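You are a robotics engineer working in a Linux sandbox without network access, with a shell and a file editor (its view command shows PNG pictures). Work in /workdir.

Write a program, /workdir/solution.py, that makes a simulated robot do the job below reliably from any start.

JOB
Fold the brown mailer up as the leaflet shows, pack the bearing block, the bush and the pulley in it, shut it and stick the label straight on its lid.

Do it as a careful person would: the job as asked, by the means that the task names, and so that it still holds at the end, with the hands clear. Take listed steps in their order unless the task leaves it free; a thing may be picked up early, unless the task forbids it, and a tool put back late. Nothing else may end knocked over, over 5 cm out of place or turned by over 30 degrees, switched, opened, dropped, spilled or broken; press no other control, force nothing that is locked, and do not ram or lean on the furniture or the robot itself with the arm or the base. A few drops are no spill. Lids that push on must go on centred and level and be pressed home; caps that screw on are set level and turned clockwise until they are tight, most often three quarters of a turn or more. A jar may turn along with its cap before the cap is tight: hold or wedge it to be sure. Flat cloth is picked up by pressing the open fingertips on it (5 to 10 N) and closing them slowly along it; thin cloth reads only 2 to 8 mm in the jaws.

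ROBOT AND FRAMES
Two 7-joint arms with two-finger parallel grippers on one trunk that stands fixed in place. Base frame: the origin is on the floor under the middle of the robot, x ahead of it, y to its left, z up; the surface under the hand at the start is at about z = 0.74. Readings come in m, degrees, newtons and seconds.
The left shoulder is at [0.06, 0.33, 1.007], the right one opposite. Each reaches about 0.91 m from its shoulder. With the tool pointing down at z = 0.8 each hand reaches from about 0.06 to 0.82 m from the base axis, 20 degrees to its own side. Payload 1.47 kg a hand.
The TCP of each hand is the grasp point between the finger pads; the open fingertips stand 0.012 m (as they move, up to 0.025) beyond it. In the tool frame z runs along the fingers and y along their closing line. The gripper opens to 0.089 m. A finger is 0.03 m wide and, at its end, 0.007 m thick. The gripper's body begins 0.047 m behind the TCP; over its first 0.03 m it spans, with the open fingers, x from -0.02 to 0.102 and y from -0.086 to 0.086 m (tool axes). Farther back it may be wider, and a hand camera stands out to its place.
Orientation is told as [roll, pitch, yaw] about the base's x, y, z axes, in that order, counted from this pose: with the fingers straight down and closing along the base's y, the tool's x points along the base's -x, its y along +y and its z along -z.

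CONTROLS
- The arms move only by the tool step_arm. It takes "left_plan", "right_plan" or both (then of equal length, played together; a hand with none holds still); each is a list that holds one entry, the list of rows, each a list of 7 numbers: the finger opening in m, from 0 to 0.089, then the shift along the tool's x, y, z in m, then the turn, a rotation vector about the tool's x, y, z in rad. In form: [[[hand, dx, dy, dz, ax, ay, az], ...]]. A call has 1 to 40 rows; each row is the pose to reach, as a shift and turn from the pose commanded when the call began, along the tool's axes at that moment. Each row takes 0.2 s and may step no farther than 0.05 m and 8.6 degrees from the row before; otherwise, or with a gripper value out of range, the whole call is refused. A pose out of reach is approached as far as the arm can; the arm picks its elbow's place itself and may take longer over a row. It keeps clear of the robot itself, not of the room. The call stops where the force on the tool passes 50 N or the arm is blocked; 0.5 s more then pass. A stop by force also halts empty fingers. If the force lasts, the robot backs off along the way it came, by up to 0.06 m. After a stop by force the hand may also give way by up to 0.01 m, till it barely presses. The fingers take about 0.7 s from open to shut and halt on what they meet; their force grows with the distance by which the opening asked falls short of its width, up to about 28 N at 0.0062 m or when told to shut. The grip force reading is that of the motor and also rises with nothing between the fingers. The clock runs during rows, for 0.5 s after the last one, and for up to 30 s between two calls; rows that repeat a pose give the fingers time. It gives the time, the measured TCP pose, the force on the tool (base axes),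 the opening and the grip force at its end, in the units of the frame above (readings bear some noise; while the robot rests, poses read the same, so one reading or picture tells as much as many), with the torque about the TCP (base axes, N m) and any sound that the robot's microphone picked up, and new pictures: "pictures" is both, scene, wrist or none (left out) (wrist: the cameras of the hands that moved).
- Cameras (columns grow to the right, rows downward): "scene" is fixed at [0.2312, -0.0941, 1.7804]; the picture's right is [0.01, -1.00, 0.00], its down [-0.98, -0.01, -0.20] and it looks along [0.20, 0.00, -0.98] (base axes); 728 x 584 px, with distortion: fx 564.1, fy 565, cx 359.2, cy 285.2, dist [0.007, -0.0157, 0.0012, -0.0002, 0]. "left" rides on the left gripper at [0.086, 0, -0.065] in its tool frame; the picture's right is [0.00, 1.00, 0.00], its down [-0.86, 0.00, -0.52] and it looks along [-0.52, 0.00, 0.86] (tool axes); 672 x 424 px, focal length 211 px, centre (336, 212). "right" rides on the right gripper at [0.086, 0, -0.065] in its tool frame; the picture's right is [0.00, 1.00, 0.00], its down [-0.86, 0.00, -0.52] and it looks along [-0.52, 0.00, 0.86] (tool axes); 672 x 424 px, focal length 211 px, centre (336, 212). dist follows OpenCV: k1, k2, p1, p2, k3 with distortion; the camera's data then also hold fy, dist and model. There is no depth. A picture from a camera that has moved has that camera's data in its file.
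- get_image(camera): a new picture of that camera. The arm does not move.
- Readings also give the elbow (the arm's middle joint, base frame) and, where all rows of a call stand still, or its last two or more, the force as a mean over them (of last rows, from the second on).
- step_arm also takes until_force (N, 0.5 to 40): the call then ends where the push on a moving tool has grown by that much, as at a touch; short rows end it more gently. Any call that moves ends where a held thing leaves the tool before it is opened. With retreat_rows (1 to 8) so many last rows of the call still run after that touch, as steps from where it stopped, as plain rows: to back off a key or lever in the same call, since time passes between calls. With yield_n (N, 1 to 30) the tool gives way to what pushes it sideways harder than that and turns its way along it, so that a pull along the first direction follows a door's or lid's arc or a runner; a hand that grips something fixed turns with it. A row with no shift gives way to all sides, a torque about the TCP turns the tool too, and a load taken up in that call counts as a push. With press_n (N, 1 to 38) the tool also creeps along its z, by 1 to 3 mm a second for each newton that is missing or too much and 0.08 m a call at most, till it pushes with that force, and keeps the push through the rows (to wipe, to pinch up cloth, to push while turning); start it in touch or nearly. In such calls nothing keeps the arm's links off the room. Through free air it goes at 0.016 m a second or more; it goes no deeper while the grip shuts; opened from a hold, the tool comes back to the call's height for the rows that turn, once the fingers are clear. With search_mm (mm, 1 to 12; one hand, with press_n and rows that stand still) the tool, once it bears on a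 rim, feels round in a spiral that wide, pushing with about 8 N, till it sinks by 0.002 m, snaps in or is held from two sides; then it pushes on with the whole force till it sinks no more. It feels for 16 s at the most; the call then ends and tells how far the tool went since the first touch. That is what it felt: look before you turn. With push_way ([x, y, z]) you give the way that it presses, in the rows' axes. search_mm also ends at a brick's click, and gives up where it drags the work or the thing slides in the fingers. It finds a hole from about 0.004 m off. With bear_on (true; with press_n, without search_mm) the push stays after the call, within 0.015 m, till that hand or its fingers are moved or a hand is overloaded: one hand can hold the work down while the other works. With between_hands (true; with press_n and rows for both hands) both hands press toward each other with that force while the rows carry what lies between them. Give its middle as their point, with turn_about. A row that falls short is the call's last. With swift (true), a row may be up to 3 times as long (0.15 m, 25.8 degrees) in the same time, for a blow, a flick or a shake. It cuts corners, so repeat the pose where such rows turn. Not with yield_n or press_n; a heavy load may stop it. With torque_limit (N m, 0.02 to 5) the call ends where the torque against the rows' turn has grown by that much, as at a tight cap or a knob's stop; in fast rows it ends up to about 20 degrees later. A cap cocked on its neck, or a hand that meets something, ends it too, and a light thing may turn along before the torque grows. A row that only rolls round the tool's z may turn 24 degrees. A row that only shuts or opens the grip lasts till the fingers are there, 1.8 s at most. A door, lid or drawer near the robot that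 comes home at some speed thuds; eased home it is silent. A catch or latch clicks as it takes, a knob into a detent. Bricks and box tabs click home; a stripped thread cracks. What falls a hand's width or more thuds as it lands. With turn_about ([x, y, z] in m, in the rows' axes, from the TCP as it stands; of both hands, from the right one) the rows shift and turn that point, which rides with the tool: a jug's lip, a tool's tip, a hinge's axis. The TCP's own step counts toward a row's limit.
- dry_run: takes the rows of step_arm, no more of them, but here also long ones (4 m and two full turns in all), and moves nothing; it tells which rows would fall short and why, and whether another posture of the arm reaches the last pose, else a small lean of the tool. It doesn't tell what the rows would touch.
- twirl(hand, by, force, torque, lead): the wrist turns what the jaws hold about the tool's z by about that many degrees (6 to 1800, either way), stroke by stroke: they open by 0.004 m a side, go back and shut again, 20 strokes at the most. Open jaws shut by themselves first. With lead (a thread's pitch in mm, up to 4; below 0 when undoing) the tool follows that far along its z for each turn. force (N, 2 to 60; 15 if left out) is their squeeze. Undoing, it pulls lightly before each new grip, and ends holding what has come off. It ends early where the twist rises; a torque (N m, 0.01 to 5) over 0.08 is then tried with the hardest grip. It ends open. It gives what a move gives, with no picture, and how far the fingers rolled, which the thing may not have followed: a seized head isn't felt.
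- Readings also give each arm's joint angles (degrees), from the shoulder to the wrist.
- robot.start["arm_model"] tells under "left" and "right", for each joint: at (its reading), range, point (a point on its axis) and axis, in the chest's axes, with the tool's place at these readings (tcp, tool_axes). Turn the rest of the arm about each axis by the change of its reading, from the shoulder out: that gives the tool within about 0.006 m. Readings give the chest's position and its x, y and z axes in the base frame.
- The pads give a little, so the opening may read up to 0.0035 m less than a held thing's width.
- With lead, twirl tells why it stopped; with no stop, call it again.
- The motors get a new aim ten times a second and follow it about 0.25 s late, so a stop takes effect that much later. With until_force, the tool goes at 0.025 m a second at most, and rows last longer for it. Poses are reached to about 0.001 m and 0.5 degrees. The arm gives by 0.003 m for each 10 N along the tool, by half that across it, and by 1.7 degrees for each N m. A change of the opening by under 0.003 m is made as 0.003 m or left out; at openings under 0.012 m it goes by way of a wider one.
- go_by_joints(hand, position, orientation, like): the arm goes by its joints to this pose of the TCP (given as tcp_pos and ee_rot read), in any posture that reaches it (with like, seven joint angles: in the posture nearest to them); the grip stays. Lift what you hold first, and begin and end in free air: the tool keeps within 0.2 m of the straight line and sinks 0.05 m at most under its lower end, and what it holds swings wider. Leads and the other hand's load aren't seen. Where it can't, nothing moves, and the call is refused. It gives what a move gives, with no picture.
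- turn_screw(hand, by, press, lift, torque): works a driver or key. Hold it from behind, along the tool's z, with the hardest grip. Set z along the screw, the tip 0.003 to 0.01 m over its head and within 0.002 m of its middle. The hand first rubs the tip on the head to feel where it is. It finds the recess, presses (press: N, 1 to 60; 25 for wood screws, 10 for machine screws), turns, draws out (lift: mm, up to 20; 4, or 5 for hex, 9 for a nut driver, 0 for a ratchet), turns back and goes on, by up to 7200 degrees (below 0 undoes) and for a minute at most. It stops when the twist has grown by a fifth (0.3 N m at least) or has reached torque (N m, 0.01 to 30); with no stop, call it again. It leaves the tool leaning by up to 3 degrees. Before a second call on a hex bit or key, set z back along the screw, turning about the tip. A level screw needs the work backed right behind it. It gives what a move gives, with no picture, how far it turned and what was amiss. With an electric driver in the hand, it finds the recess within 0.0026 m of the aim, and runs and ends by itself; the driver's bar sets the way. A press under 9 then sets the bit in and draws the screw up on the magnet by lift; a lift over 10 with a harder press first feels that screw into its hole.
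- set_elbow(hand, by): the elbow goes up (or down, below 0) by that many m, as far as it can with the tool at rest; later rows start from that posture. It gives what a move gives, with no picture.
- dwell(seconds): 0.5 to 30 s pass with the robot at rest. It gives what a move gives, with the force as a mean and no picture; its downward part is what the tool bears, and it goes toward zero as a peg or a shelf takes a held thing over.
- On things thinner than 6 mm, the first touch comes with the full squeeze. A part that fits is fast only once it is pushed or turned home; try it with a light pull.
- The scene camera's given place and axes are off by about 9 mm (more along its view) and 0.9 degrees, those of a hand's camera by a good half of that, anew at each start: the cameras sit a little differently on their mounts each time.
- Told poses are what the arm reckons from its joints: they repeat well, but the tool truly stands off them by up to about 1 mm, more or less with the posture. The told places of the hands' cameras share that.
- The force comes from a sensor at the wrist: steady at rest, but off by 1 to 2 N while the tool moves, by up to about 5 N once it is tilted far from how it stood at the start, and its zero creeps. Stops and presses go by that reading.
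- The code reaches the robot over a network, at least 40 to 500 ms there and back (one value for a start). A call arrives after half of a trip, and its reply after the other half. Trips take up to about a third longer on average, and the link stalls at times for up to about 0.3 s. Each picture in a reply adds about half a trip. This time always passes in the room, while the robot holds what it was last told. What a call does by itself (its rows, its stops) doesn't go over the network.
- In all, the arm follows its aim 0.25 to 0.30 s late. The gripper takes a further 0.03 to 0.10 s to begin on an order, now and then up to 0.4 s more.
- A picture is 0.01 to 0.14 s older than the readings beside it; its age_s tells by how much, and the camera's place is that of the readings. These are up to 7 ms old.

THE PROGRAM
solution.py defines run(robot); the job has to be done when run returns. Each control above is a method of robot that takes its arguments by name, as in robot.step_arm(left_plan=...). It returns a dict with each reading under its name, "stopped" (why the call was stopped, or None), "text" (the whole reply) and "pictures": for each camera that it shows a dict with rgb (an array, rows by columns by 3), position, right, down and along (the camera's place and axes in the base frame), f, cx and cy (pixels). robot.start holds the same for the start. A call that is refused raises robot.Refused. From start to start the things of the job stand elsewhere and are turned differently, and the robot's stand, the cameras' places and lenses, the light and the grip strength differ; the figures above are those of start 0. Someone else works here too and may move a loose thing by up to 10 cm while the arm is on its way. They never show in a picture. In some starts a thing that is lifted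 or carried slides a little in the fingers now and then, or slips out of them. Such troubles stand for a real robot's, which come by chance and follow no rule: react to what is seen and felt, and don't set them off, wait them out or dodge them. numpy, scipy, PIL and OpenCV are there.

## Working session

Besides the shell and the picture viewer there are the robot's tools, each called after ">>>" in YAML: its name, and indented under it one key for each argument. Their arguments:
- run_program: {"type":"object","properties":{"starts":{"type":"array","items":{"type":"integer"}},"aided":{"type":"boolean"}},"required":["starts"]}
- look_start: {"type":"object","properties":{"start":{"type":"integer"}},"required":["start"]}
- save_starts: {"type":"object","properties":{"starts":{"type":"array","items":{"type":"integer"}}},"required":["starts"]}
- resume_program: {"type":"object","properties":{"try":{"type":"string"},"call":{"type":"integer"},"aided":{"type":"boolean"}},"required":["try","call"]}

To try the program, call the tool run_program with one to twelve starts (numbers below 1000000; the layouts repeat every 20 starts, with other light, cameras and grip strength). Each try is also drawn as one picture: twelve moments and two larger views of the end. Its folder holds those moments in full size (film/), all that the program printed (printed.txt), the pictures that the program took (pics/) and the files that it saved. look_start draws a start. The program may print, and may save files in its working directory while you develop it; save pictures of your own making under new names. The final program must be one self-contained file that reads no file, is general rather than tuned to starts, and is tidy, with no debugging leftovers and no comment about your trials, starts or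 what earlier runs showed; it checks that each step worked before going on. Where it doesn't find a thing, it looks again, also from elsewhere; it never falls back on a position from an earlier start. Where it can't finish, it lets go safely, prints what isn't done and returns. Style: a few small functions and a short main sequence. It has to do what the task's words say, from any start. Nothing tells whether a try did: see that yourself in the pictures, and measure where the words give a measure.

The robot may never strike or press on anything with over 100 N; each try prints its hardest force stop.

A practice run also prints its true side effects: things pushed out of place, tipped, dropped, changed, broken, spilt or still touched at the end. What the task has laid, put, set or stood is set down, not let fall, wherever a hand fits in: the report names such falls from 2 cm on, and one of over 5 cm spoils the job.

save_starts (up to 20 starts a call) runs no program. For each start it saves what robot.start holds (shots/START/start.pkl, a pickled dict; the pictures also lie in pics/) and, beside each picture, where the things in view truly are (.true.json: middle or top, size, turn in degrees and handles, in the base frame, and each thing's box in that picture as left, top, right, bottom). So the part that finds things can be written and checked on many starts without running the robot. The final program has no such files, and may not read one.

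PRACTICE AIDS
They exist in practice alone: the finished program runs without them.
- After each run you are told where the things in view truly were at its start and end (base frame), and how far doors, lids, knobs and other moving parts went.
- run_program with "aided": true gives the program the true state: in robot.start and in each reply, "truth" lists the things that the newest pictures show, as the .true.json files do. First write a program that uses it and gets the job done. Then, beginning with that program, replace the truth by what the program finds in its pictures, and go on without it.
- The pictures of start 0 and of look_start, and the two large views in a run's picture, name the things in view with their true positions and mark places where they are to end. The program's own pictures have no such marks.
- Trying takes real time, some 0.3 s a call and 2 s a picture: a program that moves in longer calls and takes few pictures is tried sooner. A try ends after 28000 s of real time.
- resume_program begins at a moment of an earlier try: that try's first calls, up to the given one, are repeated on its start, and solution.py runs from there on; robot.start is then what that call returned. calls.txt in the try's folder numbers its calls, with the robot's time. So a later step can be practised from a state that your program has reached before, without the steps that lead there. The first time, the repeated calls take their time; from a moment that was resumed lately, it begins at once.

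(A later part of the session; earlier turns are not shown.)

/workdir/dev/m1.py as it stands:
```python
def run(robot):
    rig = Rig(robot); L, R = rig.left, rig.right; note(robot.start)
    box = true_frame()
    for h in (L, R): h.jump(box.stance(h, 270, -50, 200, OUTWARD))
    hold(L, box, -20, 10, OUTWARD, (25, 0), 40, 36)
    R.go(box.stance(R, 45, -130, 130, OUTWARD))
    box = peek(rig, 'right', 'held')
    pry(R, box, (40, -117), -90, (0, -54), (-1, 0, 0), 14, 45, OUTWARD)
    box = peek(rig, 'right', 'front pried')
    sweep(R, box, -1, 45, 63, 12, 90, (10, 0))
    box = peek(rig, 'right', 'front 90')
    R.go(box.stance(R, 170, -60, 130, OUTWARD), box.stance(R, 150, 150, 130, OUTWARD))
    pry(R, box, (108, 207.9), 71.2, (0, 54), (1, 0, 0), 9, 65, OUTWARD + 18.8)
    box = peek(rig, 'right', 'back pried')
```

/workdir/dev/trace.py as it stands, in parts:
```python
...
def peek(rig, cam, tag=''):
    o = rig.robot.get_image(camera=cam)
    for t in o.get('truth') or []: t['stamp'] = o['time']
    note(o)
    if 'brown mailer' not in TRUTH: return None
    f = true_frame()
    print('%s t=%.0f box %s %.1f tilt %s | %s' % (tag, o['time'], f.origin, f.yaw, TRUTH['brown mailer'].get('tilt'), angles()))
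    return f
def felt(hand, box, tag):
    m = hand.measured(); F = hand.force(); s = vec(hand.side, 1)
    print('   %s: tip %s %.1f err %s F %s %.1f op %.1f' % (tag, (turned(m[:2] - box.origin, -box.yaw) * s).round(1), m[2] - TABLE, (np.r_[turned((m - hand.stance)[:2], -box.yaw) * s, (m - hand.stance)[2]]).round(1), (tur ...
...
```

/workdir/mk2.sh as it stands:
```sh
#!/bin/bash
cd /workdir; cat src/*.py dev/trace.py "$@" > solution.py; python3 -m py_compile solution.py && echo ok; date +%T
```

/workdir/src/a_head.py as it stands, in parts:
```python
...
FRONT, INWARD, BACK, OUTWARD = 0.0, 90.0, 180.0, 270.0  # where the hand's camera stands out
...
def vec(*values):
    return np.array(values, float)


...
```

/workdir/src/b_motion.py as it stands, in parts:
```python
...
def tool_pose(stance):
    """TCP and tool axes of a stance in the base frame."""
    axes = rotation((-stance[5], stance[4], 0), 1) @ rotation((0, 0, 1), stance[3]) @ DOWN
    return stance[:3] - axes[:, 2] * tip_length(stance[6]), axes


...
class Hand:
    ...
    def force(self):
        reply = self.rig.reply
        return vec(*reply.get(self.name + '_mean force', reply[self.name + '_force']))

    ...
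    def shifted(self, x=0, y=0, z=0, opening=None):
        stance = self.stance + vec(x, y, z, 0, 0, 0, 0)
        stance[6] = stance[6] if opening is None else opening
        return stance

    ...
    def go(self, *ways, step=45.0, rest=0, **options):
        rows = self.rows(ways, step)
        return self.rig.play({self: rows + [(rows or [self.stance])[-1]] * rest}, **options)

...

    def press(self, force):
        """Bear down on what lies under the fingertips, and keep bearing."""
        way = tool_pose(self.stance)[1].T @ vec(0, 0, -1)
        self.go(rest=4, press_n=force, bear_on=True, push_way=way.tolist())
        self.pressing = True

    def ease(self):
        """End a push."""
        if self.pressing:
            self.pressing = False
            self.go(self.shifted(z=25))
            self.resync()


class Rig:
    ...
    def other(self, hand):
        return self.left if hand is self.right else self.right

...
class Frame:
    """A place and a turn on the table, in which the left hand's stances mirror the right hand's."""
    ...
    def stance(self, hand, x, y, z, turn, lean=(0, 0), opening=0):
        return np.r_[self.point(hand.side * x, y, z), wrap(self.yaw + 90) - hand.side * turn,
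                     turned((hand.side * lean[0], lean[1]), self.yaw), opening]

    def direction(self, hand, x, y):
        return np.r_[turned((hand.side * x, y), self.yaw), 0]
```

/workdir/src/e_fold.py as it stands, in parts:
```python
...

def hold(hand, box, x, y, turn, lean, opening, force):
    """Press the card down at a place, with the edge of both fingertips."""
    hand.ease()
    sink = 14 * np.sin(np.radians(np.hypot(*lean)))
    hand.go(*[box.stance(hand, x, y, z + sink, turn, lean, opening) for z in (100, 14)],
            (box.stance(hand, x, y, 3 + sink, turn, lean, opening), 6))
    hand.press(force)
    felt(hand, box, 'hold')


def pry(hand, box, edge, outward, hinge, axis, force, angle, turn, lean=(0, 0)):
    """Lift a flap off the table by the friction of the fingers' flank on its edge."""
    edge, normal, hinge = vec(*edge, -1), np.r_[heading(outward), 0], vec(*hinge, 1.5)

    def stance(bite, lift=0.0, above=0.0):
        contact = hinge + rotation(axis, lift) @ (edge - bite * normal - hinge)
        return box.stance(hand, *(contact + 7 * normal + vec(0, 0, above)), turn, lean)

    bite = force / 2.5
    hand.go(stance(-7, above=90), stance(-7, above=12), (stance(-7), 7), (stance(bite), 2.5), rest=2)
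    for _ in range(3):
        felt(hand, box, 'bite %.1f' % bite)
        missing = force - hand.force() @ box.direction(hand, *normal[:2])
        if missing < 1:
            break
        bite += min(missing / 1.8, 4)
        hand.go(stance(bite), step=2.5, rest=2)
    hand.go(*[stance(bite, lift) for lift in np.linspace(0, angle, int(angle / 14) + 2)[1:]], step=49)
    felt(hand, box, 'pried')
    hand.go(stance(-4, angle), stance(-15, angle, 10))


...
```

>>> run_program:
  starts: [17]
  aided: true

```text
start 17: the program crashed; ended at 19 s after 6 calls; force stops 0; side effects: ship box is still touched; picture: runs/028_start17/film.png
truly, at the start (base frame, m): brown mailer middle [0.473, 0.022, 0.741], turned -86.0 degrees; bearing block middle [0.496, 0.302, 0.748], turned 92.0 degrees; brown mailer inside top [0.477, 0.022, 0.743], turned -86.0 degrees; bush middle [0.608, 0.188, 0.748], turned 167.0 degrees; pulley middle [0.346, 0.29, 0.748], turned -176.0 degrees; label middle [0.515, -0.321, 0.815], turned -123.0 degrees; brown mailer left inner wall middle [0.457, 0.22, 0.741], turned to 0.0 degrees (shut 90.0, open 0.0); brown mailer right outer wall middle [0.483, -0.108, 0.741], turned to -0.0 degrees (shut 90.0, open 0.0); brown mailer left wall top middle [0.46, 0.186, 0.741], turned to 0.0 degrees (shut 90.0, open 0.0); brown mailer right wall top middle [0.486, -0.142, 0.741], turned to 0.0 degrees (shut 90.0, open 0.0); brown mailer right back ear middle [0.566, -0.09, 0.741], turned to 0.0 degrees (shut 90.0, open 0.0); brown mailer left front ear middle [0.38, 0.134, 0.741], turned to -0.0 degrees (shut 90.0, open 0.0); brown mailer left outer wall middle [0.463, 0.152, 0.741], turned to -0.0 degrees (shut 90.0, open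 0.0); brown mailer right inner wall middle [0.489, -0.177, 0.741], turned to 0.0 degrees (shut 90.0, open 0.0); brown mailer right front ear middle [0.398, -0.103, 0.741], turned to -0.0 degrees (shut 90.0, open 0.0); brown mailer back wall middle [0.558, 0.029, 0.741], turned to -0.0 degrees (shut 90.0, open 0.0)
truly, at the end (base frame, m): brown mailer middle [0.473, 0.022, 0.741], turned -85.0 degrees; bearing block middle [0.496, 0.302, 0.748], turned 92.0 degrees; brown mailer inside top [0.477, 0.022, 0.743], turned -85.0 degrees; bush middle [0.608, 0.188, 0.748], turned 167.0 degrees; pulley middle [0.346, 0.29, 0.748], turned -176.0 degrees; label middle [0.515, -0.321, 0.815], turned -123.0 degrees; brown mailer back wall middle [0.559, 0.028, 0.741], turned to 0.0 degrees (shut 90.0, open 0.0); brown mailer front wall middle [0.388, 0.015, 0.741], turned to 0.0 degrees (shut 90.0, open 0.0); brown mailer right outer wall middle [0.484, -0.108, 0.741], turned to 0.0 degrees (shut 90.0, open 0.0); brown mailer right back ear middle [0.567, -0.09, 0.741], turned to 0.0 degrees (shut 90.0, open 0.0); brown mailer left outer wall middle [0.463, 0.151, 0.741], turned to 0.0 degrees (shut 90.0, open 0.0); brown mailer right front ear middle [0.399, -0.103, 0.742], turned to 0.0 degrees (shut 90.0, open 0.0); brown mailer left back ear middle [0.548, 0.147, 0.741], turned to 0.0 degrees (shut 90.0, open 0.0); brown mailer right wall top middle [0.486, -0.143, 0.742], turned to -0.0 degrees (shut 90.0, open 0.0); brown mailer lid middle [0.642, 0.035, 0.742], turned to -0.0 degrees (shut 90.0, open 0.0); brown mailer left front ear middle [0.38, 0.133, 0.742], turned to 0.0 degrees (shut 90.0, open 0.0)
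truly, parts that move: brown mailer left inner wall turns from 90 (shut) to 0 (open) degrees: 0 at the start, 0 to 0 on the way, 0 at the end; brown mailer right outer wall turns from 90 (shut) to 0 (open) degrees: -0 at the start, -0 to -0 on the way, 0 at the end; brown mailer left wall top turns from 90 (shut) to 0 (open) degrees: 0 at the start, 0 to 0 on the way, 0 at the end; brown mailer right wall top turns from 90 (shut) to 0 (open) degrees: 0 at the start, 0 to 0 on the way, -0 at the end; brown mailer right back ear turns from 90 (shut) to 0 (open) degrees: 0 at the start, 0 to 0 on the way, 0 at the end; brown mailer left front ear turns from 90 (shut) to 0 (open) degrees: -0 at the start, -0 to -0 on the way, 0 at the end; brown mailer left outer wall turns from 90 (shut) to 0 (open) degrees: -0 at the start, -0 to -0 on the way, 0 at the end; brown mailer right inner wall turns from 90 (shut) to 0 (open) degrees: 0 at the start, 0 to 0 on the way, 0 at the end
   hold: tip [-20.9  11.6] 8.0 err [-0.9  1.6 -0.9] F [ 6.  -5.7] 24.8 op 43.5
Traceback (most recent call last):
  File "solution.py", line 306, in run
    box = peek(rig, 'right', 'held')
  File "solution.py", line 290, in peek
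    for t in o.get('truth') or []: t['stamp'] = o['time']
                                                ~^^^^^^^^
KeyError: 'time'
```

```bash
cd /workdir; sed -i "s/t\['stamp'\] = o\['time'\]/t['stamp'] = rig.reply['time']/; s/(tag, o\['time'\], f.origin/(tag, rig.reply['time'], f.origin/" dev/trace.py; sed -i 's/(box.stance(hand, x, y, 3 + sink, turn, lean, opening), 6))/(box.stance(hand, x, y, sink - 1, turn, lean, opening), 5))/' src/e_fold.py; ./mk2.sh dev/m1.py
```

```text
ok
07:48:29
```

>>> resume_program:
  try: "028_start17"
  call: 2
  aided: true

```text
start 17: the program crashed; ended at 29 s after 11 calls; force stops 1, the hardest at 50 N; side effects: ship box is still touched; picture: runs/029_start17/film.png
truly, at the start (base frame, m): brown mailer middle [0.473, 0.022, 0.741], turned -86.0 degrees; bearing block middle [0.496, 0.302, 0.748], turned 92.0 degrees; brown mailer inside top [0.477, 0.022, 0.743], turned -86.0 degrees; bush middle [0.608, 0.188, 0.748], turned 167.0 degrees; pulley middle [0.346, 0.29, 0.748], turned -176.0 degrees; label middle [0.515, -0.321, 0.815], turned -123.0 degrees; brown mailer left inner wall middle [0.457, 0.22, 0.741], turned to 0.0 degrees (shut 90.0, open 0.0); brown mailer right outer wall middle [0.483, -0.108, 0.741], turned to -0.0 degrees (shut 90.0, open 0.0); brown mailer left wall top middle [0.46, 0.186, 0.741], turned to 0.0 degrees (shut 90.0, open 0.0); brown mailer right wall top middle [0.486, -0.142, 0.741], turned to 0.0 degrees (shut 90.0, open 0.0); brown mailer right back ear middle [0.566, -0.09, 0.741], turned to 0.0 degrees (shut 90.0, open 0.0); brown mailer left front ear middle [0.38, 0.134, 0.741], turned to -0.0 degrees (shut 90.0, open 0.0); brown mailer left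 outer wall middle [0.463, 0.152, 0.741], turned to -0.0 degrees (shut 90.0, open 0.0); brown mailer right inner wall middle [0.489, -0.177, 0.741], turned to 0.0 degrees (shut 90.0, open 0.0); brown mailer right front ear middle [0.398, -0.103, 0.741], turned to -0.0 degrees (shut 90.0, open 0.0); brown mailer back wall middle [0.558, 0.029, 0.741], turned to -0.0 degrees (shut 90.0, open 0.0)
truly, at the end (base frame, m): brown mailer middle [0.481, 0.02, 0.741], turned -85.0 degrees; bearing block middle [0.496, 0.302, 0.748], turned 92.0 degrees; brown mailer inside top [0.485, 0.021, 0.743], turned -85.0 degrees; bush middle [0.608, 0.188, 0.748], turned 167.0 degrees; pulley middle [0.346, 0.29, 0.748], turned -176.0 degrees; label middle [0.515, -0.321, 0.815], turned -123.0 degrees; brown mailer front wall middle [0.396, 0.012, 0.741], turned to 0.0 degrees (shut 90.0, open 0.0); brown mailer back wall middle [0.566, 0.028, 0.742], turned to 0.0 degrees (shut 90.0, open 0.0); brown mailer right front ear middle [0.408, -0.106, 0.742], turned to 0.1 degrees (shut 90.0, open 0.0); brown mailer right outer wall middle [0.493, -0.109, 0.742], turned to 0.2 degrees (shut 90.0, open 0.0); brown mailer right back ear middle [0.575, -0.09, 0.742], turned to 0.2 degrees (shut 90.0, open 0.0); brown mailer left outer wall middle [0.469, 0.15, 0.742], turned to 0.5 degrees (shut 90.0, open 0.0); brown mailer left back ear middle [0.554, 0.146, 0.742], turned to 0.0 degrees (shut 90.0, open 0.0); brown mailer right wall top middle [0.496, -0.144, 0.742], turned to -0.0 degrees (shut 90.0, open 0.0); brown mailer left front ear middle [0.386, 0.131, 0.742], turned to 0.3 degrees (shut 90.0, open 0.0); brown mailer lid middle [0.65, 0.036, 0.742], turned to -0.0 degrees (shut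 90.0, open 0.0)
truly, parts that move: brown mailer left inner wall turns from 90 (shut) to 0 (open) degrees: 0 at the start, 0 to 0 on the way, 0 at the end; brown mailer right outer wall turns from 90 (shut) to 0 (open) degrees: -0 at the start, -0 to 0.6 on the way, 0.2 at the end; brown mailer left wall top turns from 90 (shut) to 0 (open) degrees: 0 at the start, 0 to 0 on the way, 0 at the end; brown mailer right wall top turns from 90 (shut) to 0 (open) degrees: 0 at the start, 0 to 0 on the way, -0 at the end; brown mailer right back ear turns from 90 (shut) to 0 (open) degrees: 0 at the start, 0 to 0.2 on the way, 0.2 at the end; brown mailer left front ear turns from 90 (shut) to 0 (open) degrees: -0 at the start, -0 to 0.3 on the way, 0.3 at the end; brown mailer left outer wall turns from 90 (shut) to 0 (open) degrees: -0 at the start, -0 to 0.5 on the way, 0.5 at the end; brown mailer right inner wall turns from 90 (shut) to 0 (open) degrees: 0 at the start, 0 to 0 on the way, 0 at the end
   hold: tip [-20.9  11.6] 7.9 err [-0.9  1.6  3. ] F [ 7.2 -6.4] 29.0 op 43.5
held t=20 box [473.  21.] -85.3 tilt 0 | 
   bite 5.6: tip [  40.2 -121.7] -0.4 err [ 0.2 -3.3  0.6] F [ 1.5 -8.5] 6.7 op 0.0
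   bite 8.6: tip [  40.1 -119.8] -0.1 err [ 0.1 -4.4  0.9] F [ 2.  -9.9] 7.9 op 0.0
   bite 10.9: tip [  40.3 -117.9] -0.1 err [ 0.3 -4.8  0.9] F [  2.3 -10.7] 8.1 op 0.0
  >> t=29 stopped in row 2 (left hand): the force on the tool passed its limit at 50 N (the readings are from after the stop); the commanded pose is now the measured one
Traceback (most recent call last):
  File "solution.py", line 307, in run
    pry(R, box, (40, -117), -90, (0, -54), (-1, 0, 0), 14, 45, OUTWARD)
    ~~~^^^^^^^^^^^^^^^^^^^^^^^^^^^^^^^^^^^^^^^^^^^^^^^^^^^^^^^^^^^^^^^^
  File "solution.py", line 241, in pry
    hand.go(*[stance(bite, lift) for lift in np.linspace(0, angle, int(angle / 14) + 2)[1:]], step=49)
    ~~~~~~~^^^^^^^^^^^^^^^^^^^^^^^^^^^^^^^^^^^^^^^^^^^^^^^^^^^^^^^^^^^^^^^^^^^^^^^^^^^^^^^^^^^^^^^^^^^
  File "solution.py", line 113, in go
    return self.rig.play({self: rows + [(rows or [self.stance])[-1]] * rest}, **options)
           ~~~~~~~~~~~~~^^^^^^^^^^^^^^^^^^^^^^^^^^^^^^^^^^^^^^^^^^^^^^^^^^^^^^^^^^^^^^^^
  File "solution.py", line 179, in play
    raise Trouble('the arm was stopped: ' + stopped)
<run_path>.Trouble: the arm was stopped: stopped in row 2 (left hand): the force on the tool passed its limit at 50 N (the readings are from after the stop); the commanded pose is now the measured one
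```

```bash
cd /workdir; python3 - <<'EOF'
s=open('src/b_motion.py').read()
a=s.index("    def press(self"); b=s.index("    def ease(self")
s=s[:a]+'''    def press(self, force, brace=(0, 0, 0)):
        """Bear down on what lies under the fingertips, and keep bearing, braced against a push."""
        way = (tool_pose(self.stance)[1].T @ vec(0, 0, -1)).tolist()
        self.pressing = True
        self.go(rest=4, press_n=force, bear_on=True, push_way=way)
        for _ in range(3):
            felt(self, Frame(0, 0, -90), 'press')
            slack = (self.force() - brace)[:2]
            if np.linalg.norm(slack) < 2:
                break
            self.go(self.shifted(*(slack / 2.0)), step=4, rest=2, press_n=force, bear_on=True, push_way=way)

'''+s[b:]
open('src/b_motion.py','w').write(s)
s=open('src/e_fold.py').read()
s=s.replace("lean, opening, force):","lean, opening, force, brace=(0, 0)):").replace("hand.press(force)","hand.press(force, box.direction(hand, *brace))")
s=s.replace("hand.go(stance(bite), step=2.5, rest=2)","hand.go(stance(bite), step=2.5, rest=2); felt(hand.rig.other(hand), box, 'holder')")
s=s.replace("    felt(hand, box, 'pried')\n","    felt(hand, box, 'pried'); felt(hand.rig.other(hand), box, 'holder')\n")
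open('src/e_fold.py','w').write(s)
s=open('dev/m1.py').read()
s=s.replace("hold(L, box, -20, 10, OUTWARD, (25, 0), 40, 36)","hold(L, box, -35, 10, OUTWARD, (8, 0), 40, 31, (0, 7))").replace("(-1, 0, 0), 14, 45","(-1, 0, 0), 15, 45")
s=s.replace("    R.go(box.stance(R, 170, -60","    L.press(31, box.direction(L, 1, -3))\n    R.go(box.stance(R, 170, -60")
open('dev/m1.py','w').write(s)
EOF
./mk2.sh dev/m1.py
```

```text
ok
07:51:31
```

>>> resume_program:
  try: "028_start17"
  call: 2
  aided: true

```text
start 17: the program ran to its end; ended at 56 s after 28 calls; force stops 0; side effects: ship box is still touched; picture: runs/030_start17/film.png
truly, at the start (base frame, m): brown mailer middle [0.473, 0.022, 0.741], turned -86.0 degrees; bearing block middle [0.496, 0.302, 0.748], turned 92.0 degrees; brown mailer inside top [0.477, 0.022, 0.743], turned -86.0 degrees; bush middle [0.608, 0.188, 0.748], turned 167.0 degrees; pulley middle [0.346, 0.29, 0.748], turned -176.0 degrees; label middle [0.515, -0.321, 0.815], turned -123.0 degrees; brown mailer left inner wall middle [0.457, 0.22, 0.741], turned to 0.0 degrees (shut 90.0, open 0.0); brown mailer right outer wall middle [0.483, -0.108, 0.741], turned to -0.0 degrees (shut 90.0, open 0.0); brown mailer left wall top middle [0.46, 0.186, 0.741], turned to 0.0 degrees (shut 90.0, open 0.0); brown mailer right wall top middle [0.486, -0.142, 0.741], turned to 0.0 degrees (shut 90.0, open 0.0); brown mailer right back ear middle [0.566, -0.09, 0.741], turned to 0.0 degrees (shut 90.0, open 0.0); brown mailer left front ear middle [0.38, 0.134, 0.741], turned to -0.0 degrees (shut 90.0, open 0.0); brown mailer left outer wall middle [0.463, 0.152, 0.741], turned to -0.0 degrees (shut 90.0, open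 0.0); brown mailer right inner wall middle [0.489, -0.177, 0.741], turned to 0.0 degrees (shut 90.0, open 0.0); brown mailer right front ear middle [0.398, -0.103, 0.741], turned to -0.0 degrees (shut 90.0, open 0.0); brown mailer back wall middle [0.558, 0.029, 0.741], turned to -0.0 degrees (shut 90.0, open 0.0)
truly, at the end (base frame, m): brown mailer middle [0.473, 0.021, 0.741], turned -86.0 degrees; bearing block middle [0.496, 0.302, 0.748], turned 92.0 degrees; brown mailer inside top [0.477, 0.022, 0.743], turned -86.0 degrees; bush middle [0.608, 0.188, 0.748], turned 167.0 degrees; pulley middle [0.346, 0.29, 0.748], turned -176.0 degrees; label middle [0.515, -0.321, 0.815], turned -123.0 degrees; brown mailer back wall middle [0.558, 0.028, 0.747], turned to 10.0 degrees (shut 90.0, open 0.0); brown mailer front wall middle [0.397, 0.016, 0.763], turned to 43.9 degrees (shut 90.0, open 0.0); brown mailer right outer wall middle [0.483, -0.108, 0.742], turned to 0.1 degrees (shut 90.0, open 0.0); brown mailer right back ear middle [0.566, -0.091, 0.747], turned to 0.0 degrees (shut 90.0, open 0.0); brown mailer right front ear middle [0.407, -0.103, 0.762], turned to 0.0 degrees (shut 90.0, open 0.0); brown mailer right wall top middle [0.486, -0.143, 0.742], turned to -0.0 degrees (shut 90.0, open 0.0); brown mailer lid middle [0.641, 0.034, 0.76], turned to -2.0 degrees (shut 90.0, open 0.0); brown mailer left outer wall middle [0.463, 0.151, 0.741], turned to 0.0 degrees (shut 90.0, open 0.0); brown mailer right inner wall middle [0.488, -0.177, 0.742], turned to -0.0 degrees (shut 90.0, open 0.0); brown mailer left back ear middle [0.548, 0.146, 0.747], turned to 0.0 degrees (shut 90.0, open 0.0)
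truly, parts that move: brown mailer left inner wall turns from 90 (shut) to 0 (open) degrees: 0 at the start, 0 to 0 on the way, 0 at the end; brown mailer right outer wall turns from 90 (shut) to 0 (open) degrees: -0 at the start, -0 to 0.1 on the way, 0.1 at the end; brown mailer left wall top turns from 90 (shut) to 0 (open) degrees: 0 at the start, 0 to 0 on the way, 0 at the end; brown mailer right wall top turns from 90 (shut) to 0 (open) degrees: 0 at the start, 0 to 0 on the way, -0 at the end; brown mailer right back ear turns from 90 (shut) to 0 (open) degrees: 0 at the start, 0 to 0 on the way, 0 at the end; brown mailer left front ear turns from 90 (shut) to 0 (open) degrees: -0 at the start, -0 to -0 on the way, 0 at the end; brown mailer left outer wall turns from 90 (shut) to 0 (open) degrees: -0 at the start, -0 to -0 on the way, 0 at the end; brown mailer right inner wall turns from 90 (shut) to 0 (open) degrees: 0 at the start, 0 to 0 on the way, -0 at the end
   press: tip [-13.2 487.8] 3.7 err [-1.   2.2  2.8] F [ 6.4 -5.4] 25.2 op 42.8
   press: tip [-13.4 486.1] 3.8 err [-4.2  6.7  2.8] F [ 1.8 -0.6] 28.2 op 43.2
   press: tip [-13.4 485.6] 3.4 err [-4.8 10.   2.4] F [1.5 2.9] 29.6 op 44.0
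   hold: tip [-36.2   9. ] 3.2 err [-6.2 10.7  2.2] F [0.8 4.2] 30.3 op 44.0
held t=24 box [474.  21.] -85.3 tilt 0 | 
   bite 6.0: tip [  40.3 -122.9] -0.2 err [ 0.3 -4.9  0.8] F [ 1.5 -9.6] 7.6 op 0.0
   holder: tip [-35.3   7.8] 3.2 err [-6.3 10.6  2.2] F [-0.2  4.1] 30.4 op 44.0
   bite 9.0: tip [  40.4 -122.5] -0.4 err [ 0.4 -7.4  0.6] F [  1.6 -14.5] 10.3 op 0.0
   pried: tip [  40.3 -109. ] 37.0 err [ 0.3 -8.  -0.9] F [  1.3 -14.9] 5.5 op 0.0
   holder: tip [-35.3   7.8] 3.2 err [-6.3 10.6  2.2] F [-0.1  4.2] 30.4 op 44.0
front pried t=32 box [474.  21.] -85.3 tilt 0 | fw=13
   swept: tip [ 46.5 -70.6] 47.7 err [ 1.5 -2.1 -1.3] F [ 2.3 -6.1] 1.9 op 0.0
bent t=36 box [474.  21.] -85.3 tilt 0 | fw=88
front 90 t=39 box [474.  21.] -85.3 tilt 0 | fw=44
   press: tip [-13.4 484.7] 3.2 err [-5.3 11.1  2.2] F [0.5 3.3] 30.8 op 44.0
   press: tip [-13.3 485.1] 3.3 err [-5.1  8.3  2.3] F [ 2.3 -0.5] 32.7 op 43.2
   press: tip [-13.4 485.4] 3.4 err [-6.   7.3  2.4] F [ 1.3 -1.2] 31.9 op 43.5
   bite 3.6: tip [109.5 213.6] 0.6 err [0.4 2.5 1.6] F [-0.   5.1] -0.3 op 0.0
   holder: tip [-35.3   8.4] 3.5 err [-6.6  6.6  2.5] F [ 0.4 -0.4] 30.0 op 43.2
   bite 5.9: tip [109.7 213.1] 1.2 err [1.4 4.2 2.2] F [0.2 7.7] -0.1 op 0.0
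   holder: tip [-35.2   8.2] 3.5 err [-6.6  6.4  2.5] F [ 0.5 -0.7] 30.2 op 43.2
   bite 6.8: tip [110.1 212.6] 1.3 err [2.  4.6 2.3] F [0.7 8.8] -0.3 op 0.0
   pried: tip [108.2 125. ] 134.0 err [ 0.2 -0.2 -0.1] F [0.  0.2] -0.3 op 0.0
   holder: tip [-35.5   8. ] 3.4 err [-6.9  6.3  2.4] F [ 0.6 -1.5] 31.8 op 43.5
back pried t=55 box [473.  21.] -86.0 tilt 0 | bw=10 fw=44 lid=-2
```

```bash
cd /workdir && ls && cat src/a_head.py src/b_motion.py src/e_fold.py dev/trace.py dev/m1.py mk2.sh mont.py
```

```text
__pycache__
dev
geo.py
mk.sh
mk2.sh
mont.py
pics
rect.py
runs
shots
solution.py
src
start0
t1.py
t2.py
tab.py
"""Fold a cardboard mailer, pack three parts in it, shut it and label it.

Lengths are in mm and angles in degrees. The mailer's frame has its origin on the table under the
middle of the base panel, x along the box and y toward the lid. A stance is seven numbers: the
place of the fingertips, the turn of the hand, its lean along x and y, and the finger opening.
"""
import re

import cv2
import numpy as np
from scipy.optimize import least_squares
from scipy.spatial.transform import Rotation

TABLE = 740.0
FRONT, INWARD, BACK, OUTWARD = 0.0, 90.0, 180.0, 270.0  # where the hand's camera stands out
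DOWN = np.diag([-1.0, 1.0, -1.0])


class Trouble(Exception):
    """A step did not work."""


def vec(*values):
    return np.array(values, float)


def heading(angle):
    return vec(np.cos(np.radians(angle)), np.sin(np.radians(angle)))


def rotation(axis, angle):
    return cv2.Rodrigues(np.radians(angle) * np.asarray(axis, float))[0]


def turned(xy, angle):
    return np.asarray(xy, float) @ rotation((0, 0, 1), angle)[:2, :2].T


def wrap(angle, period=360.0):
    return (angle + period / 2) % period - period / 2


# ---------------------------------------------------------------- moving the arms

def tip_length(opening):
    """How far the fingertips stand beyond the TCP."""
    return np.sqrt(55.0 ** 2 - (opening / 2 - 8.9) ** 2) - 29.77


def tool_pose(stance):
    """TCP and tool axes of a stance in the base frame."""
    axes = rotation((-stance[5], stance[4], 0), 1) @ rotation((0, 0, 1), stance[3]) @ DOWN
    return stance[:3] - axes[:, 2] * tip_length(stance[6]), axes


def natural_joints(side, stance):
    """Joint angles of an unswung posture that comes near a stance."""
    tcp, axes = tool_pose(stance)
    wrist = tcp - 250 * axes[:, 2] - vec(60, -330 * side, 0)
    bearing = np.degrees(np.arctan2(wrist[1], wrist[0]))
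    return [side * bearing, 0, 0, 115, 0, 65, np.clip(side * (bearing - stance[3]) - 180, -170, 170)]


class Hand:
    def __init__(self, rig, name):
        self.rig, self.name = rig, name
        self.side = 1 if name == 'right' else -1
        self.stance = vec(0, 0, 0, 0, 0, 0, 1000 * rig.reply[name + '_opening']).clip(0, 89)
        self.pressing = False
        self.resync()

    def measured(self):
        reply = self.rig.reply
        axes = Rotation.from_euler('xyz', reply[self.name + '_ee_rot'], degrees=True).as_matrix() @ DOWN
        back = -axes[:, 2]
        lean = back[:2] / np.sinc(np.arccos(min(back[2], 1)) / np.pi) * 180 / np.pi
        flat = rotation((lean[1], -lean[0], 0), 1) @ axes @ DOWN
        turn = self.stance[3] + wrap(np.degrees(np.arctan2(flat[1, 0], flat[0, 0])) - self.stance[3])
        tip = 1000 * vec(*reply[self.name + '_tcp_pos']) - back * tip_length(self.stance[6])
        return np.r_[tip, turn, lean, self.stance[6]]

    def resync(self):
        self.stance = self.measured()

    def force(self):
        reply = self.rig.reply
        return vec(*reply.get(self.name + '_mean force', reply[self.name + '_force']))

    def opening(self):
        return 1000 * self.rig.reply[self.name + '_opening']

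    def shifted(self, x=0, y=0, z=0, opening=None):
        stance = self.stance + vec(x, y, z, 0, 0, 0, 0)
        stance[6] = stance[6] if opening is None else opening
        return stance

    def rows(self, ways, step=45.0):
        """Rows along stances; a way is a stance, or a stance with the longest step toward it."""
        rows, last = [], self.stance
        for way in ways:
            goal, longest = way if isinstance(way, tuple) else (way, step)
            change = goal - last
            lean = np.hypot(*change[4:6])
            shift = np.linalg.norm(change[:3]) + 0.45 * lean + 0.3 * abs(change[6])
            rolls = np.abs(np.delete(change, (3, 6))).max() < 1e-6 and abs(change[6]) < 1e-6
            count = max(1, int(np.ceil(max(shift / longest, np.hypot(change[3], lean) / (23 if rolls else 8.2)) - 1e-6)))
            rows += [last + change * (i + 1) / count for i in range(count)]
            last = goal
        return rows

    def go(self, *ways, step=45.0, rest=0, **options):
        rows = self.rows(ways, step)
        return self.rig.play({self: rows + [(rows or [self.stance])[-1]] * rest}, **options)

    def jump(self, stance):
        """Go by the joints, which also brings the arm back to an unswung posture."""
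        tcp, axes = tool_pose(np.r_[stance[:6], self.stance[6]])
        self.rig.reply = self.rig.robot.go_by_joints(
            hand=self.name, position=(tcp / 1000).tolist(),
            orientation=Rotation.from_matrix(axes @ DOWN).as_euler('xyz', degrees=True).tolist(),
            like=[float(q) for q in natural_joints(self.side, stance)])
        self.stance = np.r_[stance[:6], self.stance[6]]

    def press(self, force, brace=(0, 0, 0)):
        """Bear down on what lies under the fingertips, and keep bearing, braced against a push."""
        way = (tool_pose(self.stance)[1].T @ vec(0, 0, -1)).tolist()
        self.pressing = True
        self.go(rest=4, press_n=force, bear_on=True, push_way=way)
        for _ in range(3):
            felt(self, Frame(0, 0, -90), 'press')
            slack = (self.force() - brace)[:2]
            if np.linalg.norm(slack) < 2:
                break
            self.go(self.shifted(*(slack / 2.0)), step=4, rest=2, press_n=force, bear_on=True, push_way=way)

    def ease(self):
        """End a push."""
        if self.pressing:
            self.pressing = False
            self.go(self.shifted(z=25))
            self.resync()


class Rig:
    def __init__(self, robot):
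        self.robot, self.reply = robot, robot.start
        self.left, self.right = Hand(self, 'left'), Hand(self, 'right')

    def other(self, hand):
        return self.left if hand is self.right else self.right

    def together(self, ways, step=45.0, **options):
        return self.play({hand: hand.rows(way, step) for hand, way in ways.items()}, **options)

    def play(self, plans, **options):
        """Play rows for one hand or both. Tells whether the call ended at a touch."""
        length = max(len(rows) for rows in plans.values())
        plans = {hand: rows + (rows or [hand.stance])[-1:] * (length - len(rows)) for hand, rows in plans.items()}
        done = 0
        while done < length:
            call = {}
            for hand, rows in plans.items():
                tcp, axes = tool_pose(hand.stance)
                call[hand.name + '_plan'] = [[
                    [row[6] / 1000, *(axes.T @ (pose[0] - tcp) / 1000), *Rotation.from_matrix(axes.T @ pose[1]).as_rotvec()]
                    for row, pose in ((row, tool_pose(row)) for row in rows[done:done + 40])]]
            call = {key: np.array(plan).tolist() for key, plan in call.items()}
            self.reply = self.robot.step_arm(**call, **options)
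            stopped = self.reply['stopped'] or ''
            short = 'out of reach' in self.reply['text']
            found = re.search(r'row (\d+)', self.reply['text']) if stopped or short else None
            done = done + int(found.group(1)) if found else min(done + 40, length)
            for hand, rows in plans.items():
                hand.stance = rows[done - 1].copy()
                if stopped or short:
                    hand.resync()
            trace(self, plans, options)
            if short:
                raise Trouble('a pose is out of reach')
            if 'held thing left' in stopped:
                done -= 1
            elif stopped and 'until_force' in options and 'limit' not in stopped:
                return True
            elif stopped:
                raise Trouble('the arm was stopped: ' + stopped)
        return False


class Frame:
    """A place and a turn on the table, in which the left hand's stances mirror the right hand's."""

    def __init__(self, x, y, yaw):
        self.origin, self.yaw = vec(x, y), yaw

    def point(self, x, y, z=0.0):
        return np.r_[self.origin + turned((x, y), self.yaw), TABLE + z]

    def stance(self, hand, x, y, z, turn, lean=(0, 0), opening=0):
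        return np.r_[self.point(hand.side * x, y, z), wrap(self.yaw + 90) - hand.side * turn,
                     turned((hand.side * lean[0], lean[1]), self.yaw), opening]

    def direction(self, hand, x, y):
        return np.r_[turned((hand.side * x, y), self.yaw), 0]


# ---------------------------------------------------------------- folding

def park(hand, box, turn=None):
    """Ways up and out to the hand's own side, where it is free to turn."""
    here = hand.stance.copy()
    here[2] = max(here[2], TABLE + 130)
    spot = box.stance(hand, 270, -50, 150, 0)
    spot[3], spot[6] = here[3], here[6]
    ways = [here, spot]
    if turn is not None:
        ways.append(np.r_[spot[:3], box.stance(hand, 0, 0, 0, turn)[3], spot[4:]])
    return ways


def hold(hand, box, x, y, turn, lean, opening, force, brace=(0, 0)):
    """Press the card down at a place, with the edge of both fingertips."""
    hand.ease()
    sink = 14 * np.sin(np.radians(np.hypot(*lean)))
    hand.go(*[box.stance(hand, x, y, z + sink, turn, lean, opening) for z in (100, 14)],
            (box.stance(hand, x, y, sink - 1, turn, lean, opening), 5))
    hand.press(force, box.direction(hand, *brace))
    felt(hand, box, 'hold')


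def pry(hand, box, edge, outward, hinge, axis, force, angle, turn, lean=(0, 0)):
    """Lift a flap off the table by the friction of the fingers' flank on its edge."""
    edge, normal, hinge = vec(*edge, -1), np.r_[heading(outward), 0], vec(*hinge, 1.5)

    def stance(bite, lift=0.0, above=0.0):
        contact = hinge + rotation(axis, lift) @ (edge - bite * normal - hinge)
        return box.stance(hand, *(contact + 7 * normal + vec(0, 0, above)), turn, lean)

    bite = force / 2.5
    hand.go(stance(-7, above=90), stance(-7, above=12), (stance(-7), 7), (stance(bite), 2.5), rest=2)
    for _ in range(3):
        felt(hand, box, 'bite %.1f' % bite)
        missing = force - hand.force() @ box.direction(hand, *normal[:2])
        if missing < 1:
            break
        bite += min(missing / 1.8, 4)
        hand.go(stance(bite), step=2.5, rest=2); felt(hand.rig.other(hand), box, 'holder')
    hand.go(*[stance(bite, lift) for lift in np.linspace(0, angle, int(angle / 14) + 2)[1:]], step=49)
    felt(hand, box, 'pried'); felt(hand.rig.other(hand), box, 'holder')
    hand.go(stance(-4, angle), stance(-15, angle, 10))


def swing(length, angle):
    """Fingertip place (outward from the hinge, height) that holds a wall at an angle."""
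    cos, sin = heading(angle)
    if angle <= 90:
        return length * cos + 1.5 * sin + 13, max(1.0, length * sin - 1.5 * cos - 14)
    proud = 1.5 + max(0.0, 6 * sin + 9 * cos)
    return (length - 15) * cos + proud * sin + 7, 1.5 + (length - 15) * sin - proud * cos


def sweep(hand, box, way, x, length, start, end, lean):
    """Swing the front (way -1) or back wall (way 1) up and over, and let it come back."""
    def stance(angle, out=0.0, up=0.0):
        reach, z = swing(length, angle)
        return box.stance(hand, x, way * (54 + reach + out), z + up, OUTWARD, lean)

    back = max(start, 0.6 * (end - 15) - 5)
    hand.go(stance(start, 10, 90), stance(start, 10), (stance(start), 8),
            *[stance(a) for a in np.linspace(start, end, int((end - start) / 10) + 2)[1:]], step=25, rest=2)
    felt(hand, box, 'swept'); peek(hand.rig, hand.name, 'bent')
    hand.go(*[stance(a) for a in np.linspace(end, back, int((end - back) / 12) + 2)[1:]], stance(back, 12), stance(back, 12, 40), step=30)


TRUTH = {}
VERBOSE = [0]
def note(o):
    for t in o.get('truth') or []: TRUTH[t['name']] = t
def trace(rig, plans, options):
    o = rig.reply; note(o)
    extra = [e for e in o['text'].split('chest axes')[1].split('\n')[1:] if e.strip() and not e.startswith(('pictures', 'truth', 'stops so far')) and 'joints allow' not in e and 'as much as was asked' not in e]
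    if extra: print('  >> t=%.0f' % o['time'], ' | '.join(extra)[:220])
    for h in plans:
        q = o[h.name + '_joint angles']
        if abs(q[6]) > 171 or abs(q[2]) > 70: print('  posture t=%.0f' % o['time'], h.name, np.round(q).astype(int).tolist())
def angles():
    short = lambda n: ''.join(w[0] for w in n.split()[2:]) if len(n.split()) > 3 else n.split()[2]
    return ' '.join('%s=%.0f' % (short(n), t['now']) for n, t in sorted(TRUTH.items()) if 'now' in t and abs(t['now']) > 0.7)
def true_frame():
    m = TRUTH['brown mailer']; c = 1000 * vec(*m['centre'][:2]); y = [m['yaw']]
    for n, t in TRUTH.items():
        if n.endswith(('front wall', 'back wall', 'outer wall')) and t.get('stamp') == m.get('stamp'):
            y.append(m['yaw'] + wrap(np.degrees(np.arctan2(t['axis'][1], t['axis'][0])) - m['yaw'], 90))
    return Frame(*c, float(np.mean(y)))
def peek(rig, cam, tag=''):
    o = rig.robot.get_image(camera=cam)
    for t in o.get('truth') or []: t['stamp'] = rig.reply['time']
    note(o)
    if 'brown mailer' not in TRUTH: return None
    f = true_frame()
    print('%s t=%.0f box %s %.1f tilt %s | %s' % (tag, rig.reply['time'], f.origin, f.yaw, TRUTH['brown mailer'].get('tilt'), angles()))
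    return f
def felt(hand, box, tag):
    m = hand.measured(); F = hand.force(); s = vec(hand.side, 1)
    print('   %s: tip %s %.1f err %s F %s %.1f op %.1f' % (tag, (turned(m[:2] - box.origin, -box.yaw) * s).round(1), m[2] - TABLE, (np.r_[turned((m - hand.stance)[:2], -box.yaw) * s, (m - hand.stance)[2]]).round(1), (turned(F[:2], -box.yaw) * s).round(1), F[2], hand.opening()))
np.set_printoptions(precision=2, suppress=True, linewidth=170)
def run(robot):
    rig = Rig(robot); L, R = rig.left, rig.right; note(robot.start)
    box = true_frame()
    for h in (L, R): h.jump(box.stance(h, 270, -50, 200, OUTWARD))
    hold(L, box, -35, 10, OUTWARD, (8, 0), 40, 31, (0, 7))
    R.go(box.stance(R, 45, -130, 130, OUTWARD))
    box = peek(rig, 'right', 'held')
    pry(R, box, (40, -117), -90, (0, -54), (-1, 0, 0), 15, 45, OUTWARD)
    box = peek(rig, 'right', 'front pried')
    sweep(R, box, -1, 45, 63, 12, 90, (10, 0))
    box = peek(rig, 'right', 'front 90')
    L.press(31, box.direction(L, 1, -3))
    R.go(box.stance(R, 170, -60, 130, OUTWARD), box.stance(R, 150, 150, 130, OUTWARD))
    pry(R, box, (108, 207.9), 71.2, (0, 54), (1, 0, 0), 9, 65, OUTWARD + 18.8)
    box = peek(rig, 'right', 'back pried')
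#!/bin/bash
cd /workdir; cat src/*.py dev/trace.py "$@" > solution.py; python3 -m py_compile solution.py && echo ok; date +%T
import sys,glob
from PIL import Image
# usage: mont.py cols scale files...
cols=int(sys.argv[1]); sc=float(sys.argv[2]); ims=[]
for f in sys.argv[3:]:
    box=None
    if ':' in f: f,b=f.split(':'); box=tuple(map(int,b.split(',')))
    for ff in sorted(glob.glob(f)):
        im=Image.open(ff).convert('RGB')
        if box: im=im.crop(box)
        ims.append(im.resize((int(im.width*sc),int(im.height*sc)),Image.LANCZOS))
w=max(i.width for i in ims); h=max(i.height for i in ims)
W=Image.new('RGB',(w*cols,h*((len(ims)+cols-1)//cols)))
for i,im in enumerate(ims): W.paste(im,((i%cols)*w,(i//cols)*h))
W.save('/workdir/pics/a.png'); print(W.size,len(ims))
```

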